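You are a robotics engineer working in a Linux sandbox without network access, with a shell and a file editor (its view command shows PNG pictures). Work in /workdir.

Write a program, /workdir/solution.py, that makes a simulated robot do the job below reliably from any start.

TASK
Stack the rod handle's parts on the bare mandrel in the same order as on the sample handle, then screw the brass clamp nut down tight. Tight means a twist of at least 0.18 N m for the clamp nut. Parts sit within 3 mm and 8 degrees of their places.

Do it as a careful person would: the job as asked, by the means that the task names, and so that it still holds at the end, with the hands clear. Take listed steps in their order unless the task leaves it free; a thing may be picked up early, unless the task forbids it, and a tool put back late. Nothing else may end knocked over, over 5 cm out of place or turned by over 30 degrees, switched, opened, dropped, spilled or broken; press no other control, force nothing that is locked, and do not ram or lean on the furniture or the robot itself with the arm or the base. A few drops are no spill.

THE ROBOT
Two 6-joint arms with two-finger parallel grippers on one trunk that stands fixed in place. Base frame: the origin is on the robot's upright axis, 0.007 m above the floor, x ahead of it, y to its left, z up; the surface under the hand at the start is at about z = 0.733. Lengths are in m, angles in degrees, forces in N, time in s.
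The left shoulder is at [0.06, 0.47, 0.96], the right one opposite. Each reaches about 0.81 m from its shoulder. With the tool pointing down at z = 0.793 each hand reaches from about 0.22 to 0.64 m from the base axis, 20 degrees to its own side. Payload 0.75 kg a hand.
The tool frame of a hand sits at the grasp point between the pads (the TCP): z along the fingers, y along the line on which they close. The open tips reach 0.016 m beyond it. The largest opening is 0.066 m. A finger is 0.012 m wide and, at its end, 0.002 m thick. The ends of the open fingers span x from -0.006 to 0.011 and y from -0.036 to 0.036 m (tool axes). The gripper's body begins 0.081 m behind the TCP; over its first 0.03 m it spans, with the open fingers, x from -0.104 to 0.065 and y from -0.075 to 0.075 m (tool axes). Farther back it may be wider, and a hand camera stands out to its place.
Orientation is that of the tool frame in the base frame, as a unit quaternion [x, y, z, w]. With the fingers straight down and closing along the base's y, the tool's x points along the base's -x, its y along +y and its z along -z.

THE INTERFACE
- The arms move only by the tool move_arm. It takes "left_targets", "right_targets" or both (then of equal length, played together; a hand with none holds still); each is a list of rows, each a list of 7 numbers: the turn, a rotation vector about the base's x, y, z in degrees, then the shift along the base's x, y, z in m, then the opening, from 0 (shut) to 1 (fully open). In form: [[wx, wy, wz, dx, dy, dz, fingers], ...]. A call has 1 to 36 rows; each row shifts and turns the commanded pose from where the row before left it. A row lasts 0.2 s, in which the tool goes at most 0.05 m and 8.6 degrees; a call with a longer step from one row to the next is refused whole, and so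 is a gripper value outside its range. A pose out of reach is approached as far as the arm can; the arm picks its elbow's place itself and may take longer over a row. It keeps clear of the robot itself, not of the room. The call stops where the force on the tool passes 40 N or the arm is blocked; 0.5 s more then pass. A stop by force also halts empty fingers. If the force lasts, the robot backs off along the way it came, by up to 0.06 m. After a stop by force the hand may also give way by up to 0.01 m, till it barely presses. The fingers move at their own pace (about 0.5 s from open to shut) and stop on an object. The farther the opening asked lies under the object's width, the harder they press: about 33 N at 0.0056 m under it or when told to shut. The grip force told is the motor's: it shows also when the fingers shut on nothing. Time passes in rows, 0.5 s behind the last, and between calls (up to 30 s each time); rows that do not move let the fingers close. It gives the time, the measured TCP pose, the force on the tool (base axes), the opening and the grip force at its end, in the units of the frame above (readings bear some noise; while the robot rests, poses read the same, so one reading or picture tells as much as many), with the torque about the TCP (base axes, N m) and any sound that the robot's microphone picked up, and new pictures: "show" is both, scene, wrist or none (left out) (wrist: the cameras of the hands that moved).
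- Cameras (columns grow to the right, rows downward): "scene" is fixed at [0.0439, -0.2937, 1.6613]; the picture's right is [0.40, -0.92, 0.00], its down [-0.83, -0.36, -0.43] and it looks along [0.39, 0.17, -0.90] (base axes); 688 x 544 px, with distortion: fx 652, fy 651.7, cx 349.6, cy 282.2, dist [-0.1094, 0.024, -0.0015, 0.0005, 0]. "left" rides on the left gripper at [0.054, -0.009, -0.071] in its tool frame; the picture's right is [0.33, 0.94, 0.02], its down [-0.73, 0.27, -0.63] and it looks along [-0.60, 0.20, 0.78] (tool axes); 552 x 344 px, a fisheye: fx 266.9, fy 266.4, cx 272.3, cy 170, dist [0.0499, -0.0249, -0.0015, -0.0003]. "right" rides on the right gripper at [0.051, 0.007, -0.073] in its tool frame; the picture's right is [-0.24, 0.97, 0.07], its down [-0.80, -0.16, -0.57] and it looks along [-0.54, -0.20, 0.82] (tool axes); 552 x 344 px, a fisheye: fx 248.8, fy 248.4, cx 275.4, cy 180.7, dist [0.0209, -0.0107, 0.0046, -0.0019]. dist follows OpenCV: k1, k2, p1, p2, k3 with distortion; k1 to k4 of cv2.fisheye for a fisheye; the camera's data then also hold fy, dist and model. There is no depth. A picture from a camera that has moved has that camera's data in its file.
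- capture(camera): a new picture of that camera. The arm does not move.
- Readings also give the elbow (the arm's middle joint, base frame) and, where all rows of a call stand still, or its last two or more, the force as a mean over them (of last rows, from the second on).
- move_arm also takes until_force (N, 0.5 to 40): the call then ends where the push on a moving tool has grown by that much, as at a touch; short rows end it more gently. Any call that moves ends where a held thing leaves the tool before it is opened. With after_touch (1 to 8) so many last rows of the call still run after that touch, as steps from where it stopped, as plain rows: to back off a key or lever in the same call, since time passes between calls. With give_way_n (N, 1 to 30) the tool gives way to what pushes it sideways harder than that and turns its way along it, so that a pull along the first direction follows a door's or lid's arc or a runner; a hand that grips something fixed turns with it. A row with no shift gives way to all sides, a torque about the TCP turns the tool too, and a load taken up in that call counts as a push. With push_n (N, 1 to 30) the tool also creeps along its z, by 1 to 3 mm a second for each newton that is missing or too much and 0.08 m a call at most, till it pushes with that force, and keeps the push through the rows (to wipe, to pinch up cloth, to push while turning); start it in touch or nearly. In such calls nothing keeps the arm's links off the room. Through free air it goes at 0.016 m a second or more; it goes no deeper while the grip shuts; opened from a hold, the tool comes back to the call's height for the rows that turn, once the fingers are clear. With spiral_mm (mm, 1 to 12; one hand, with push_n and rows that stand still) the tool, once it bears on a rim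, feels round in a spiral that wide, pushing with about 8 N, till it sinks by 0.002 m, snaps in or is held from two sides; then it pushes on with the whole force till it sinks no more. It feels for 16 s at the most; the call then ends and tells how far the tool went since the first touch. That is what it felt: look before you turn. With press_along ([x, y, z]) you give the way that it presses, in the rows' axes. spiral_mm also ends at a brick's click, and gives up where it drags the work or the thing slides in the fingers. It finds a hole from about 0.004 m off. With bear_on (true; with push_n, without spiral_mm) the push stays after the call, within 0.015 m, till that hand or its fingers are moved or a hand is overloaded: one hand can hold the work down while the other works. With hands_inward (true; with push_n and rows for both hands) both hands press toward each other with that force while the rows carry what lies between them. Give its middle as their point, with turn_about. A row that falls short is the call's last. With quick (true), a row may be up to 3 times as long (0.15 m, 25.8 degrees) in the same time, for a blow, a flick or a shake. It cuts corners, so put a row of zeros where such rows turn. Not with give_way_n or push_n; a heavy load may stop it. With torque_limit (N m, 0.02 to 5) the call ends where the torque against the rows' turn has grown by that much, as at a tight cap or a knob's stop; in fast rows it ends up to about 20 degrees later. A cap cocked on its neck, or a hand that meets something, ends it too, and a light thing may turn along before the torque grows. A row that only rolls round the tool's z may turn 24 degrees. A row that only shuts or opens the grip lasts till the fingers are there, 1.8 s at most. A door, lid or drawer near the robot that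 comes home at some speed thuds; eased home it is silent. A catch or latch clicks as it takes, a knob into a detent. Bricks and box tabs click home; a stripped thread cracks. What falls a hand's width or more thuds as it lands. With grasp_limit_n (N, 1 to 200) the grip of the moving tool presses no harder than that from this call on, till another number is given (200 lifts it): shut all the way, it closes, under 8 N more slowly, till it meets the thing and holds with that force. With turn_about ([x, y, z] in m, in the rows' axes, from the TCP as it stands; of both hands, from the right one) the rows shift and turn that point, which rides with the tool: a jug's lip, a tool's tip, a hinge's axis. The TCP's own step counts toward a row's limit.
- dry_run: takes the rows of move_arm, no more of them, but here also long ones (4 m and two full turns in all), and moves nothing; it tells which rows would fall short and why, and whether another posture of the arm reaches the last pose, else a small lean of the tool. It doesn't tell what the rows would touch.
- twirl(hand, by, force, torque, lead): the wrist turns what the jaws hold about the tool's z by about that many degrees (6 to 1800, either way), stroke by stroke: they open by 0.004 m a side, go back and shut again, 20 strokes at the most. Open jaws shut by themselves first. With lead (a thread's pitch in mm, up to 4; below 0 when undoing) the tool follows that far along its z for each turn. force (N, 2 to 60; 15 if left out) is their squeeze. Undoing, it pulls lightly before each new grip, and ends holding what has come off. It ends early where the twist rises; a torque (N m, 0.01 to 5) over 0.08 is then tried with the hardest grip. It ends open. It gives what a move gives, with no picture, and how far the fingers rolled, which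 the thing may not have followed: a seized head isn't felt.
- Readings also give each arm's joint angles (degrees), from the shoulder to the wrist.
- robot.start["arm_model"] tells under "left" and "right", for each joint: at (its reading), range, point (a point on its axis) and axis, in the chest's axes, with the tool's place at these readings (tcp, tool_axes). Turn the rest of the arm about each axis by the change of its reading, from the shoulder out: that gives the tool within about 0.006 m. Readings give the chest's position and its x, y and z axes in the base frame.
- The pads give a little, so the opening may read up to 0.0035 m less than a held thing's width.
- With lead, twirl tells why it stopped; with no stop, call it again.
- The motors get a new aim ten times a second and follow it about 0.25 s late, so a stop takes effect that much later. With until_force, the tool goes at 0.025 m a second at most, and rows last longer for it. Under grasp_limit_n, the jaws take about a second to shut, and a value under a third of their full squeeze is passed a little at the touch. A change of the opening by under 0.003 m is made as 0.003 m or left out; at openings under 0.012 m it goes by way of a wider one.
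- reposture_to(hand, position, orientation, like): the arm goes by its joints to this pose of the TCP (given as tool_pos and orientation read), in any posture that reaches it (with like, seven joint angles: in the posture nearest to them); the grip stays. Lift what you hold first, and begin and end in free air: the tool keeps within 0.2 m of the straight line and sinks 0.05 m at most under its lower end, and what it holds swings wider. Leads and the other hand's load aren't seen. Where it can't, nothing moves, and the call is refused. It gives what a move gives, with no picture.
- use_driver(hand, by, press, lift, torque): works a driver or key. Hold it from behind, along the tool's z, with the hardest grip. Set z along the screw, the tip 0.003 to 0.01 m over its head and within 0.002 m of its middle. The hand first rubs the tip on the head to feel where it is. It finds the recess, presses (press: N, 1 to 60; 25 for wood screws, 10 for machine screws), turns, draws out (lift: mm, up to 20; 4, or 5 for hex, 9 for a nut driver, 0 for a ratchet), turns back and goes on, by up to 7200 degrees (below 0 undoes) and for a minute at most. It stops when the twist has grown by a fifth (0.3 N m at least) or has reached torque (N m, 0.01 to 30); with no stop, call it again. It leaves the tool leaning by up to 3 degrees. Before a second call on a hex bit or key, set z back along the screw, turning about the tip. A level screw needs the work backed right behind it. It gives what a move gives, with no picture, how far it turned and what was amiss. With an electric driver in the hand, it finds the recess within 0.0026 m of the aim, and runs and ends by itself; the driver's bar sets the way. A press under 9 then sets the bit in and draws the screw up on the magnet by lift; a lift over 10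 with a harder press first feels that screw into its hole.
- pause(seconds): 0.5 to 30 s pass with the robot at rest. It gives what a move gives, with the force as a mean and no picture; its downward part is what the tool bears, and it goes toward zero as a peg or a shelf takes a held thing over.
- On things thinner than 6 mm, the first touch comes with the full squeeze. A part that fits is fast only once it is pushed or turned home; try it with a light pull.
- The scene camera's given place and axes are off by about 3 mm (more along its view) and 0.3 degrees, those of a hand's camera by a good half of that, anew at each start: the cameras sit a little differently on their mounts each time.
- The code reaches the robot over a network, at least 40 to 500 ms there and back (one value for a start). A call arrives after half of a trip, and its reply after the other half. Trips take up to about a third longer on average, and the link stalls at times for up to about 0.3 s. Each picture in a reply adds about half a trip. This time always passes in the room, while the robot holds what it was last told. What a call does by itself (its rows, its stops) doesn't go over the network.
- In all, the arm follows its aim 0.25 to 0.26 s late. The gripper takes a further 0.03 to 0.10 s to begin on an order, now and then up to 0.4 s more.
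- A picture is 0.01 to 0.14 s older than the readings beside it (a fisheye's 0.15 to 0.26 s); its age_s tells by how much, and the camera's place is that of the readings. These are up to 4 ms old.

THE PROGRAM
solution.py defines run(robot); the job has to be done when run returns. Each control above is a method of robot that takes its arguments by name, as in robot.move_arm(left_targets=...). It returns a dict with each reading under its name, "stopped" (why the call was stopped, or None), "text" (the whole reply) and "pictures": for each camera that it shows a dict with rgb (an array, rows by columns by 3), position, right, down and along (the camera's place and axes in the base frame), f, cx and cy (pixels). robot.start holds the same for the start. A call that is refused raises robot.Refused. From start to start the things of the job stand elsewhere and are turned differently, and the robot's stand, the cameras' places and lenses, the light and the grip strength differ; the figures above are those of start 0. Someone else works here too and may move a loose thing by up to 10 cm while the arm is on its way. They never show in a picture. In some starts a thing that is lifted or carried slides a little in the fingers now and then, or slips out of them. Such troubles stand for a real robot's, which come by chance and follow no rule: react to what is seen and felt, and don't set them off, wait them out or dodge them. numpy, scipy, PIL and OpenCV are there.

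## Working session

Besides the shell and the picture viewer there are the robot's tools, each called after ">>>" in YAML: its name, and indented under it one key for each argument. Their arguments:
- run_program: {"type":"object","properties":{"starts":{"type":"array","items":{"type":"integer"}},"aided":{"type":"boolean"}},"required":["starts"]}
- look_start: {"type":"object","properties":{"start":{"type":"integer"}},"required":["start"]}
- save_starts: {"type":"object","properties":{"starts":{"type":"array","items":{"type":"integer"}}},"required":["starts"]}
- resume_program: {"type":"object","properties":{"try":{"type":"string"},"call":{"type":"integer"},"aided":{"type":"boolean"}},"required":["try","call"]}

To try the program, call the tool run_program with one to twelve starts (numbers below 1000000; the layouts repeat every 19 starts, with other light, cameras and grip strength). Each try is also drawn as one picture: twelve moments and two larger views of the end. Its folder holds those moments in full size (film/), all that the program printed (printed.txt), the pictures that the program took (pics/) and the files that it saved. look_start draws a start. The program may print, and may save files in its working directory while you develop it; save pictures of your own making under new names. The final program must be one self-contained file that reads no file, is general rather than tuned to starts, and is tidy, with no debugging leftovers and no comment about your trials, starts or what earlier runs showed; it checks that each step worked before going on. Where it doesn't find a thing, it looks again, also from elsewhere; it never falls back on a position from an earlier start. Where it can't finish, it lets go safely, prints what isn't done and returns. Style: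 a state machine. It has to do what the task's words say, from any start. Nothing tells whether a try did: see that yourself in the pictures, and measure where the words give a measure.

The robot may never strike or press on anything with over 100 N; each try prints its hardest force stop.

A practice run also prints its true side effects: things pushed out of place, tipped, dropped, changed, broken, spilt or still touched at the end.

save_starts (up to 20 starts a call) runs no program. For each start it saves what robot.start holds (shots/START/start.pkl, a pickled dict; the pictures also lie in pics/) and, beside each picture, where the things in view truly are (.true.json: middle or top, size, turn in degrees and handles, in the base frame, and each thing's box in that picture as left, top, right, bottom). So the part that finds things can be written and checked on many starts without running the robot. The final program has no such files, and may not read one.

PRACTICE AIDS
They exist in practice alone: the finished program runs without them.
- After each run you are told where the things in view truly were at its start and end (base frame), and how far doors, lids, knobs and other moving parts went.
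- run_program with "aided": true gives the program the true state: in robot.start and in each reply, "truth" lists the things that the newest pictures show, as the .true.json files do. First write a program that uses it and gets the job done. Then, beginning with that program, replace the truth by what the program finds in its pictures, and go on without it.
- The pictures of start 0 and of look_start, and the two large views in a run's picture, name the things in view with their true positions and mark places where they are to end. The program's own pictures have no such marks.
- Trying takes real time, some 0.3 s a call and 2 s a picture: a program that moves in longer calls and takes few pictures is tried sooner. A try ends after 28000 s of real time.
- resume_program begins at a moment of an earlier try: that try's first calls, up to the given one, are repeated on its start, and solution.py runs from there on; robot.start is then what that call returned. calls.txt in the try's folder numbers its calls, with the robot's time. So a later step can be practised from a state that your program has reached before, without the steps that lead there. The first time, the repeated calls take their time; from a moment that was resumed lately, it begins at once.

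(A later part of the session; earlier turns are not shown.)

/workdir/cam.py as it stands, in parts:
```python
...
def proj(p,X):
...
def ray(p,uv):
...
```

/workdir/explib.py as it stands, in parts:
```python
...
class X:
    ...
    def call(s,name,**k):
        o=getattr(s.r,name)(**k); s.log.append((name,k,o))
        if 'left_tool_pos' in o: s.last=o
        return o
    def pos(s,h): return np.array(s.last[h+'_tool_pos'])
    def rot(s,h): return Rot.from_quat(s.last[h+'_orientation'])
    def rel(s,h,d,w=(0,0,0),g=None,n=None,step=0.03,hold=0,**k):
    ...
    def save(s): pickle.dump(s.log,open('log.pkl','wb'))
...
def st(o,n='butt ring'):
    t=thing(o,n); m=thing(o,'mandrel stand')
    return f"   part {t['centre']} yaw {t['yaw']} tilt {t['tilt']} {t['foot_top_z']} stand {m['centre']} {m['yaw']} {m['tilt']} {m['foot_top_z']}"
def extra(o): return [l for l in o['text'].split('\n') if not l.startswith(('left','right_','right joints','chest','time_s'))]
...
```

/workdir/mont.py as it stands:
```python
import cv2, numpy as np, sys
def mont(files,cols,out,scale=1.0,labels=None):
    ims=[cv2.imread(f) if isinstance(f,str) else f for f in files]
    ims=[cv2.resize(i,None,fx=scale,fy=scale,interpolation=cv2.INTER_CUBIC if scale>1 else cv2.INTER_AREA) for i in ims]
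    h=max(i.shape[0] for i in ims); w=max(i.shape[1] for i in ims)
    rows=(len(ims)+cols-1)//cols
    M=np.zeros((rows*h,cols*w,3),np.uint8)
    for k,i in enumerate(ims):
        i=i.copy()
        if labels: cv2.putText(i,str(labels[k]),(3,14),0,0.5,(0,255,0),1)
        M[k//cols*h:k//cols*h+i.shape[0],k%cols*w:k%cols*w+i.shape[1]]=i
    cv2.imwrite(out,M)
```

```bash
cd /workdir && ls runs/007_start8/pics runs/008_start8/pics | tr '\n' ' '; python -c "
from mont import *
mont(['runs/005_start15/pics/003_right.png','runs/005_start15/pics/005_right.png','runs/005_start15/pics/011_right.png','runs/005_start15/pics/013_right.png'],2,'v/a.png',1.3)
"; cat runs/005_start15/printed.txt | cut -c1-200
```

```text
runs/007_start8/pics: 000_left.json 000_left.png 000_right.json 000_right.png 000_scene.json 000_scene.png 001_scene.json 001_scene.png 003_left.json 003_left.png 005_left.json 005_left.png 006_left.json 006_left.png 007_left.json 007_left.png 008_left.json 008_left.png 011_left.json 011_left.png 014_left.json 014_left.png 014_scene.json 014_scene.png 016_right.json 016_right.png 016_scene.json 016_scene.png 017_left.json 017_left.png 018_right.json 018_right.png 019_left.json 019_left.png 020_right.json 020_right.png 021_left.json 021_left.png 023_right.json 023_right.png 024_left.json 024_left.png 025_right.json 025_right.png 026_left.json 026_left.png 027_right.json 027_right.png 028_left.json 028_left.png 030_right.json 030_right.png  runs/008_start8/pics: 033_right.json 033_right.png 034_left.json 034_left.png 035_left.json 035_left.png 036_left.json 036_left.png 039_right.json 039_right.png 042_right.json 042_right.png 044_right.json 044_right.png 047_right.json 047_right.png 048_left.json 048_left.png 1 left asked [-50. 250.  60.] went [-46.9 246.6  67.8] at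 [0.2385 0.2972 1.1081] tilt [ 0.1  0.2 -0.1] F [2.7, -3.0, 2.7] M [-0.12, -0.2, 0.04] w 0.0661 0.0 t 2.4 None
2 right asked [ -40.7  -59.2 -169.4] went [ -39.9  -59.  -161.6] at [ 0.3398 -0.2998  0.8778] tilt [ 0.7 -0.5 44.9] F [1.0, 1.0, 3.3] M [-0.03, 0.13, -0.04] w 0.0661 0.1 t 5.1 None
3 right asked [ -0.8  -0.2 -77.8] went [  0.   -0.6 -78.7] at [ 0.3398 -0.3004  0.7991] tilt [ 0.1 -0.1 44.9] F [1.6, 1.6, 3.2] M [-0.07, 0.09, -0.01] w 0.0661 0.1 t 7.0 None
5 right asked [ -0.8   0.4 -24.1] went [ -1.7  -0.8 -24.4] at [ 0.3381 -0.3012  0.7747] tilt [ 0.1  0.  45.2] F [1.3, -0.6, 2.8] M [-0.07, 0.15, -0.02] w 0.0661 0.0 t 8.7 None
6 right asked [  0.   0. -40.] went [  0.    0.3 -19.4] at [ 0.3381 -0.3009  0.7553] tilt [ 0.4 -0.1 45.5] F [0.2, -1.3, 3.4] M [0.17, -0.02, 0.08] w 0.0658 0.1 t 11.1 stopped in row 7 (right hand): t
time_s: 11.1
left_tool_pos: [0.2386, 0.2982, 1.1081]
left_orientation: [0.0, 1.0, 0.001, -0.003]
left_force: [1.7, -1.7, 1.6]
left_moment: [0.15, 0.1, 0.03]
left_grip_width: 0.0661
left_finger_force: 0.0
left_joint angles: [43.8, -20.2, 0.0, 101.4, 0.2, 99.0, 43.8]
left_elbow: [0.0251, 0.503, 1.262]
right_tool_pos: [0.3381, -0.3009, 0.7553]
right_orientation: [-0.387, 0.922, 0.003, 0.001]
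right_force: [0.2, -1.3, 3.4]
right_moment: [0.17, -0.02, 0.08]
right_grip_width: 0.0658
right_finger_force: 0.1
right_joint angles: [31.1, 23.0, 0.0, 126.3, 0.6, 30.7, -15.0]
right_elbow: [0.2069, -0.3811, 1.213]
right joints allow a turn about the tool's z of: [190.0, -160.0]
chest position: [-0.0, 0.0, 0.96]
chest axes: [[1.0, 0.0, 0.0001], [0.0, 1.0, 0.0], [-0.0001, 0.0, 1.0]]
stopped in row 7 (right hand): the force on the tool changed by as much as was asked; the commanded pose now lies on the row's line, as far along as the tool got
7 right asked [0. 0. 3.] went [-1.1 -0.7 -0.1] at [ 0.337  -0.3016  0.7552] tilt [ 0.4  0.4 45.3] F [0.0, 1.1, -1.7] M [0.08, -0.09, -0.01] w 0.0661 0.1 t 12.2 None
8 right asked [0. 0. 0.] went [-0.6 -0.4  0.2] at [ 0.3364 -0.302   0.7554] tilt [ 0.   0.6 45. ] F [-0.4, -0.4, -0.6] M [-0.03, 0.06, -0.02] w 0.0249 32.9 t 13.8 None
{'name': 'butt ring', 'centre': [0.34, -0.3, 0.744], 'size': [0.028, 0.028, 0.013], 'yaw': 17.0, 'tilt': 0, 'foot_top_z': [0.738, 0.751]}
9 right asked [ 0.  0. 50.] went [-1.6 -1.8 42.8] at [ 0.3348 -0.3038  0.7982] tilt [-0.2  1.4 45. ] F [-0.1, -0.2, -5.0] M [0.03, -0.13, -0.01] w 0.0249 32.6 t 15.4 None
{'name': 'butt ring', 'centre': [0.339, -0.303, 0.787], 'size': [0.028, 0.028, 0.013], 'yaw': 17.0, 'tilt': 1, 'foot_top_z': [0.78, 0.794]}
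10 right asked [  4.2   3.8 238.8] went [ 11.5   7.7 238. ] at [ 0.3463 -0.2961  1.0362] tilt [ 0.   0.2 45.2] F [0.7, -0.5, -2.7] M [0.02, -0.12, 0.02] w 0.0249 33.0 t 17.9 None
11 right asked [-51.3 271.1  -9.2] went [-53.5 270.8   0.2] at [ 0.2928 -0.0253  1.0364] tilt [ 0.1 -1.6 45. ] F [-4.7, -9.0, -4.0] M [0.14, -0.05, 0.01] w 0.0249 32.7 t 21.0 None
{'name': 'butt ring', 'centre': [0.298, -0.022, 1.023], 'size': [0.028, 0.028, 0.013], 'yaw': 14.0, 'tilt': 4, 'foot_top_z': [1.015, 1.031]}
12 right asked [ -3.  -3. -18.] went [ -1.3  -0.5 -28.2] at [ 0.2915 -0.0258  1.0082] tilt [-0.7 -0.7 45. ] F [4.2, 7.5, 3.1] M [-0.12, 0.13, 0.01] w 0.0249 32.9 t 22.6 None
{'name': 'butt ring', 'centre': [0.296, -0.023, 0.995], 'size': [0.028, 0.028, 0.013], 'yaw': 15.0, 'tilt': 4, 'foot_top_z': [0.987, 1.003]}
13 right asked [-1. -2. -5.] went [ -0.9  -1.7 -10.9] at [ 0.2906 -0.0275  0.9973] tilt [-1.2 -0.2 45. ] F [5.5, 9.7, 1.9] M [-0.1, 0.07, 0.01] w 0.0249 32.7 t 24.0 None
{'name': 'butt ring', 'centre': [0.295, -0.025, 0.984], 'size': [0.028, 0.028, 0.013], 'yaw': 15.0, 'tilt': 4, 'foot_top_z': [0.976, 0.992]}
14 right asked [ 0.  0. -1.] went [ 0.  -0.2 -1. ] at [ 0.2906 -0.0277  0.9963] tilt [-1.2 -0.2 45. ] F [4.4, 10.5, 2.4] M [-0.13, 0.1, 0.0] w 0.0249 32.9 t 25.4 None
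{'name': 'butt ring', 'centre': [0.295, -0.025, 0.983], 'size': [0.028, 0.028, 0.013], 'yaw': 15.0, 'tilt': 4, 'foot_top_z': [0.975, 0.99]}
15 right asked [0. 0. 0.] went [0. 0. 0.] at [ 0.2906 -0.0277  0.9963] tilt [-1.2 -0.2 45. ] F [4.9, 9.9, 1.2] M [-0.09, 0.12, 0.01] w 0.0249 33.1 t 26.9 None
{'name': 'butt ring', 'centre': [0.295, -0.025, 0.983], 'size': [0.028, 0.028, 0.013], 'yaw': 15.0, 'tilt': 4, 'foot_top_z': [0.975, 0.99]}
16 right asked [ 0.  0. -5.] went [-0.1  0.1 -4.5] at [ 0.2905 -0.0276  0.9918] tilt [-1.2 -0.2 45. ] F [5.3, 8.6, 2.0] M [-0.1, 0.08, -0.02] w 0.0249 32.8 t 28.1 None
{'name': 'butt ring', 'centre': [0.295, -0.025, 0.978], 'size': [0.028, 0.028, 0.013], 'yaw': 15.0, 'tilt': 4, 'foot_top_z': [0.97, 0.986]} {'name': 'mandrel stand', 'centre': [0.295, -0.025, 0.852], 
17 right asked [ 0.  0. -5.] went [ 0.1  0.1 -4.7] at [ 0.2906 -0.0275  0.9871] tilt [-0.9 -0.2 45.2] F [4.4, 9.0, 2.5] M [-0.13, 0.07, -0.04] w 0.0249 33.1 t 29.4 None
{'name': 'butt ring', 'centre': [0.295, -0.025, 0.974], 'size': [0.028, 0.028, 0.013], 'yaw': 15.0, 'tilt': 4, 'foot_top_z': [0.966, 0.982]} {'name': 'mandrel stand', 'centre': [0.295, -0.025, 0.852],
18 right asked [ 0.  0. -5.] went [-0.2 -0.3 -0.1] at [ 0.2904 -0.0278  0.987 ] tilt [-0.6 -0.8 45. ] F [4.7, 10.5, 6.2] M [-0.1, 0.06, 0.04] w 0.0246 32.8 t 30.6 None
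{'name': 'butt ring', 'centre': [0.295, -0.025, 0.974], 'size': [0.028, 0.028, 0.013], 'yaw': 15.0, 'tilt': 4, 'foot_top_z': [0.966, 0.981]} {'name': 'mandrel stand', 'centre': [0.295, -0.025, 0.852],
19 right asked [ 0.  0. -5.] went [-0.2 -0.1 -0.2] at [ 0.2902 -0.0279  0.9868] tilt [-0.2 -1.2 45. ] F [3.7, 8.4, 7.4] M [-0.13, 0.07, 0.0] w 0.0249 32.7 t 31.9 None
{'name': 'butt ring', 'centre': [0.295, -0.025, 0.973], 'size': [0.028, 0.028, 0.013], 'yaw': 15.0, 'tilt': 4, 'foot_top_z': [0.966, 0.981]} {'name': 'mandrel stand', 'centre': [0.295, -0.025, 0.852],
20 right asked [ 0.  0. -5.] went [-0.4  0.1 -1.1] at [ 0.2898 -0.0278  0.9857] tilt [ 0.  -1.5 45.1] F [2.1, 4.8, 1.9] M [-0.13, 0.11, 0.01] w 0.0249 33.4 t 33.1 None
{'name': 'butt ring', 'centre': [0.295, -0.025, 0.972], 'size': [0.028, 0.028, 0.013], 'yaw': 15.0, 'tilt': 4, 'foot_top_z': [0.965, 0.98]} {'name': 'mandrel stand', 'centre': [0.295, -0.025, 0.852], 
21 right asked [ 0.  0. -5.] went [-0.3 -0.8 -6.1] at [ 0.2895 -0.0286  0.9796] tilt [-0.1 -1.4 45.1] F [2.1, 3.6, 1.4] M [-0.11, 0.12, 0.03] w 0.0263 33.0 t 34.4 None
{'name': 'butt ring', 'centre': [0.295, -0.026, 0.966], 'size': [0.028, 0.028, 0.013], 'yaw': 15.0, 'tilt': 4, 'foot_top_z': [0.958, 0.974]} {'name': 'mandrel stand', 'centre': [0.295, -0.025, 0.852],
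22 right asked [0. 0. 0.] went [ 0.3 -0.2  0. ] at [ 0.2898 -0.0288  0.9796] tilt [-0.1 -1.5 45.1] F [0.9, 0.1, -0.9] M [0.13, 0.08, 0.02] w 0.0658 0.0 t 36.2 None
time_s: 36.2
left_tool_pos: [0.2386, 0.2982, 1.1081]
left_orientation: [0.0, 1.0, 0.001, -0.003]
left_force: [1.3, -2.1, 2.4]
left_mean force: [0.78, -1.01, 1.76]
left_moment: [0.14, 0.12, 0.02]
left_grip_width: 0.0661
left_finger_force: 0.0
left_joint angles: [43.8, -20.2, 0.0, 101.5, 0.2, 99.0, 43.8]
left_elbow: [0.0251, 0.503, 1.262]
right_tool_pos: [0.2898, -0.0288, 0.9796]
right_orientation: [-0.383, 0.923, -0.001, 0.013]
right_force: [0.9, 0.1, -0.9]
right_mean force: [0.56, 1.3, 0.76]
right_moment: [0.13, 0.08, 0.02]
right_grip_width: 0.0658
right_finger_force: 0.0
right_joint angles: [62.9, 28.3, 0.0, 65.0, -1.1, 85.7, 17.8]
right_elbow: [0.1481, -0.297, 1.1959]
right joints allow a turn about the tool's z of: [150.0, -190.0]
chest position: [0.0001, 0.0, 0.96]
chest axes: [[1.0, 0.0, 0.0], [0.0, 1.0, 0.0], [0.0, 0.0, 1.0]]
heard: thud
{'name': 'butt ring', 'centre': [0.295, -0.025, 0.765], 'size': [0.028, 0.028, 0.013], 'yaw': 16.0, 'tilt': 0, 'foot_top_z': [0.758, 0.772]} {'name': 'mandrel stand', 'centre': [0.295, -0.025, 0.852],
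23 right asked [ 0.  0. 60.] went [ 0.2 -0.5 63.2] at [ 0.29   -0.0293  1.0428] tilt [-0.1 -1.6 44.8] F [-4.9, -9.2, -4.7] M [0.14, -0.06, 0.02] w 0.0658 0.0 t 37.9 None
```

View /workdir/v/a.png

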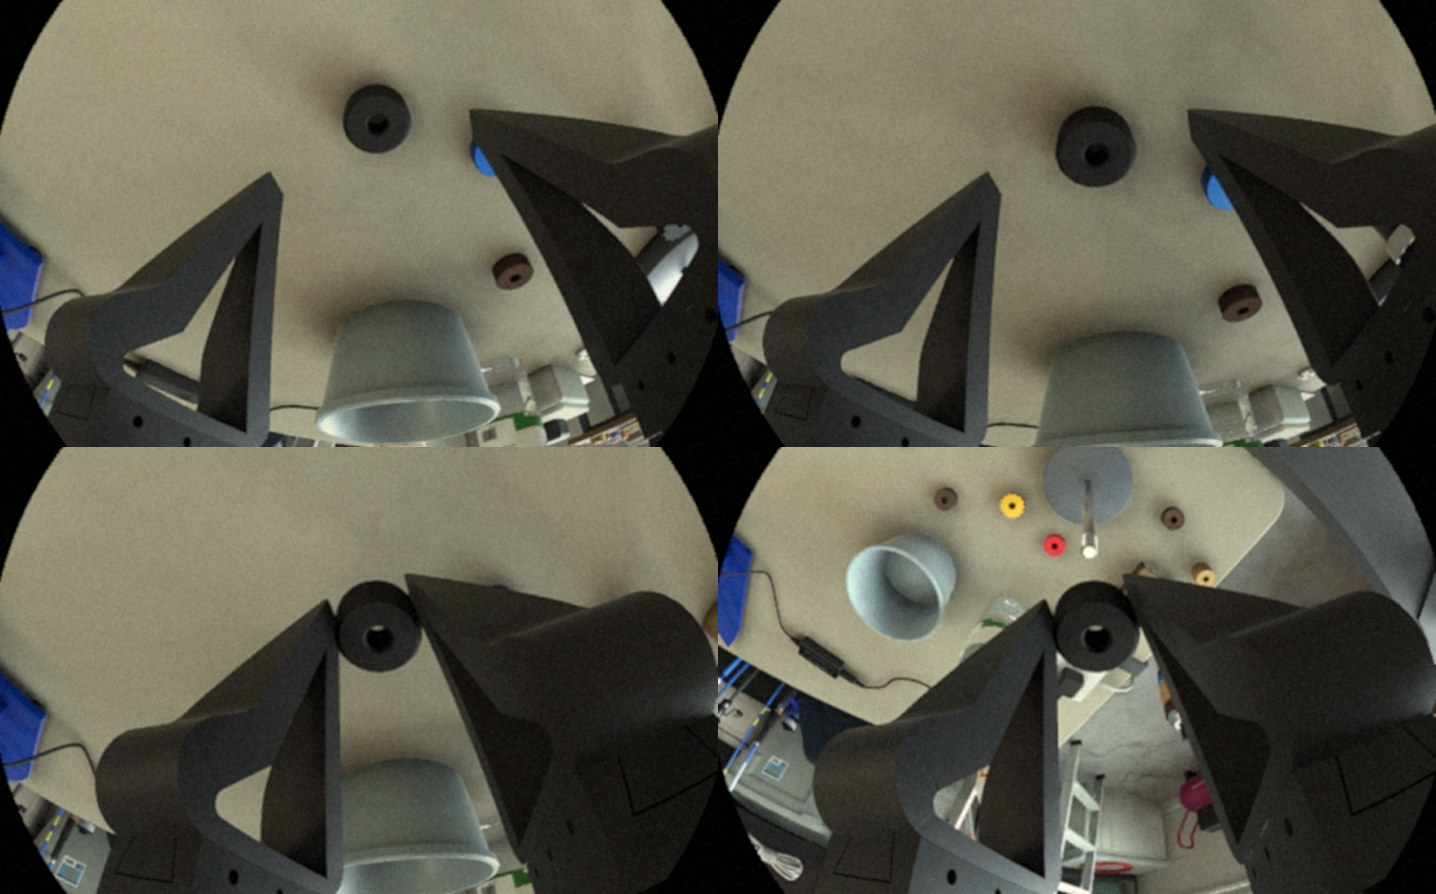

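```bash
cd /workdir && cat runs/007_start8/calls.txt | cut -c1-150 | tail -12; sed -n '/^def run/,$p' runs/008_start8/solution.py; cut -c1-220 runs/008_start8/printed.txt | head -40; python -c "
from mont import *
mont(['runs/007_start8/pics/011_left.png','runs/007_start8/pics/014_left.png','runs/007_start8/pics/028_left.png','runs/008_start8/pics/035_left.png'],2,'v/a.png',1.2)
"
```

```text
14 30.0 s move_arm
15 30.5 s capture
16 32.0 s move_arm
17 32.5 s capture
18 33.9 s move_arm
19 34.5 s capture
20 35.9 s move_arm
21 36.4 s capture
22 37.9 s move_arm
23 38.4 s capture
24 40.9 s move_arm
25 41.4 s capture
def run(robot):
    x=X(robot); T=time.time(); N='clamp nut'; h='left'; x.grip[h]=0
    try:
        o=x.rel(h,[0,0,-0.006],n=3,show='wrist'); print(st(o,N),extra(o))
        print(o["left joints allow a turn about the tool's z of"])
        for k in range(2):
            o=x.rel(h,[0,0,0],w=[0,0,-60],n=6,show='wrist'); print(st(o,N),extra(o))
        for k in range(4):
            o=x.call('twirl',hand=h,by=720,force=15,torque=0.25,lead=1.25); print(extra(o),o['time_s'],x.pos(h),o['left_orientation'],o['left_joint angles'],o['left_grip_width'],time.time()-T)
            o=x.call('capture',camera='right'); print(st(o,N))
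        o=x.call('capture',camera='left')
    finally: x.save()
1 left asked [ 0.  0. -6.] went [ 0.   0.  -2.3] at [0.388  0.0784 0.9743] tilt [  0.6   0.9 -49.8] F [7.0, -5.7, 5.9] M [0.11, 0.1, -0.02] w 0.0238 27.4 t 43.0 None
   part [0.395, 0.076, 0.964] yaw -168.0 tilt 0 [0.957, 0.971] stand [0.395, 0.076, 0.85] 86.0 0 [0.738, 0.963] []
[170.0, -170.0]
2 left asked [0. 0. 0.] went [0.7 2.8 1.7] at [0.3887 0.0812 0.976 ] tilt [  -0.5    1.2 -108.7] F [-1.9, 5.5, -5.5] M [-0.08, -0.4, 0.08] w 0.023 27.1 t 45.3 None
   part [0.387, 0.075, 0.965] yaw 142.0 tilt 2 [0.958, 0.973] stand [0.391, 0.076, 0.852] 86.0 2 [0.737, 0.966] []
3 left asked [0. 0. 0.] went [0.5 1.5 2.8] at [0.3892 0.0827 0.9788] tilt [  -1.3    1.3 -132.6] F [-2.2, 4.2, -3.4] M [-0.11, -0.13, -0.01] w 0.0 20.0 t 47.2 stopped in row 3 (left hand): the held thing left the tool; t
   part [0.382, 0.068, 0.966] yaw 155.0 tilt 4 [0.958, 0.975] stand [0.388, 0.072, 0.853] 86.0 4 [0.736, 0.969] ['stopped in row 3 (left hand): the held thing left the tool; the commanded pose is now the measured one']
['fingers rolled: 0.0', 'strokes: 0', 'stopped: the jaws are shut, and hold nothing'] 49.7 [0.3892 0.0827 0.9788] [0.916, 0.402, -0.009, -0.009] [49.4, 32.9, 0.0, 57.3, 0.6, 91.1, -83.3] 0.0 11.993548154830933
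   part [0.382, 0.068, 0.966] yaw 155.0 tilt 4 [0.958, 0.975] stand [0.388, 0.072, 0.853] 86.0 4 [0.736, 0.969]
['fingers rolled: 0.0', 'strokes: 0', 'stopped: the jaws are shut, and hold nothing'] 52.6 [0.3892 0.0827 0.9788] [0.916, 0.402, -0.009, -0.009] [49.4, 32.9, 0.0, 57.3, 0.6, 91.1, -83.3] 0.0 15.224623203277588
   part [0.382, 0.068, 0.966] yaw 155.0 tilt 4 [0.958, 0.975] stand [0.388, 0.072, 0.853] 86.0 4 [0.736, 0.969]
['fingers rolled: 0.0', 'strokes: 0', 'stopped: the jaws are shut, and hold nothing'] 55.5 [0.3892 0.0827 0.9788] [0.916, 0.402, -0.009, -0.009] [49.4, 32.9, 0.0, 57.3, 0.6, 91.1, -83.3] 0.0 18.934781312942505
   part [0.382, 0.068, 0.966] yaw 155.0 tilt 4 [0.958, 0.975] stand [0.388, 0.072, 0.853] 86.0 4 [0.736, 0.969]
['fingers rolled: 0.0', 'strokes: 0', 'stopped: the jaws are shut, and hold nothing'] 58.4 [0.3892 0.0827 0.9788] [0.916, 0.402, -0.009, -0.009] [49.4, 32.9, 0.0, 57.3, 0.6, 91.1, -83.3] 0.0 21.869362354278564
   part [0.382, 0.068, 0.966] yaw 155.0 tilt 4 [0.958, 0.975] stand [0.388, 0.072, 0.853] 86.0 4 [0.736, 0.969]
```

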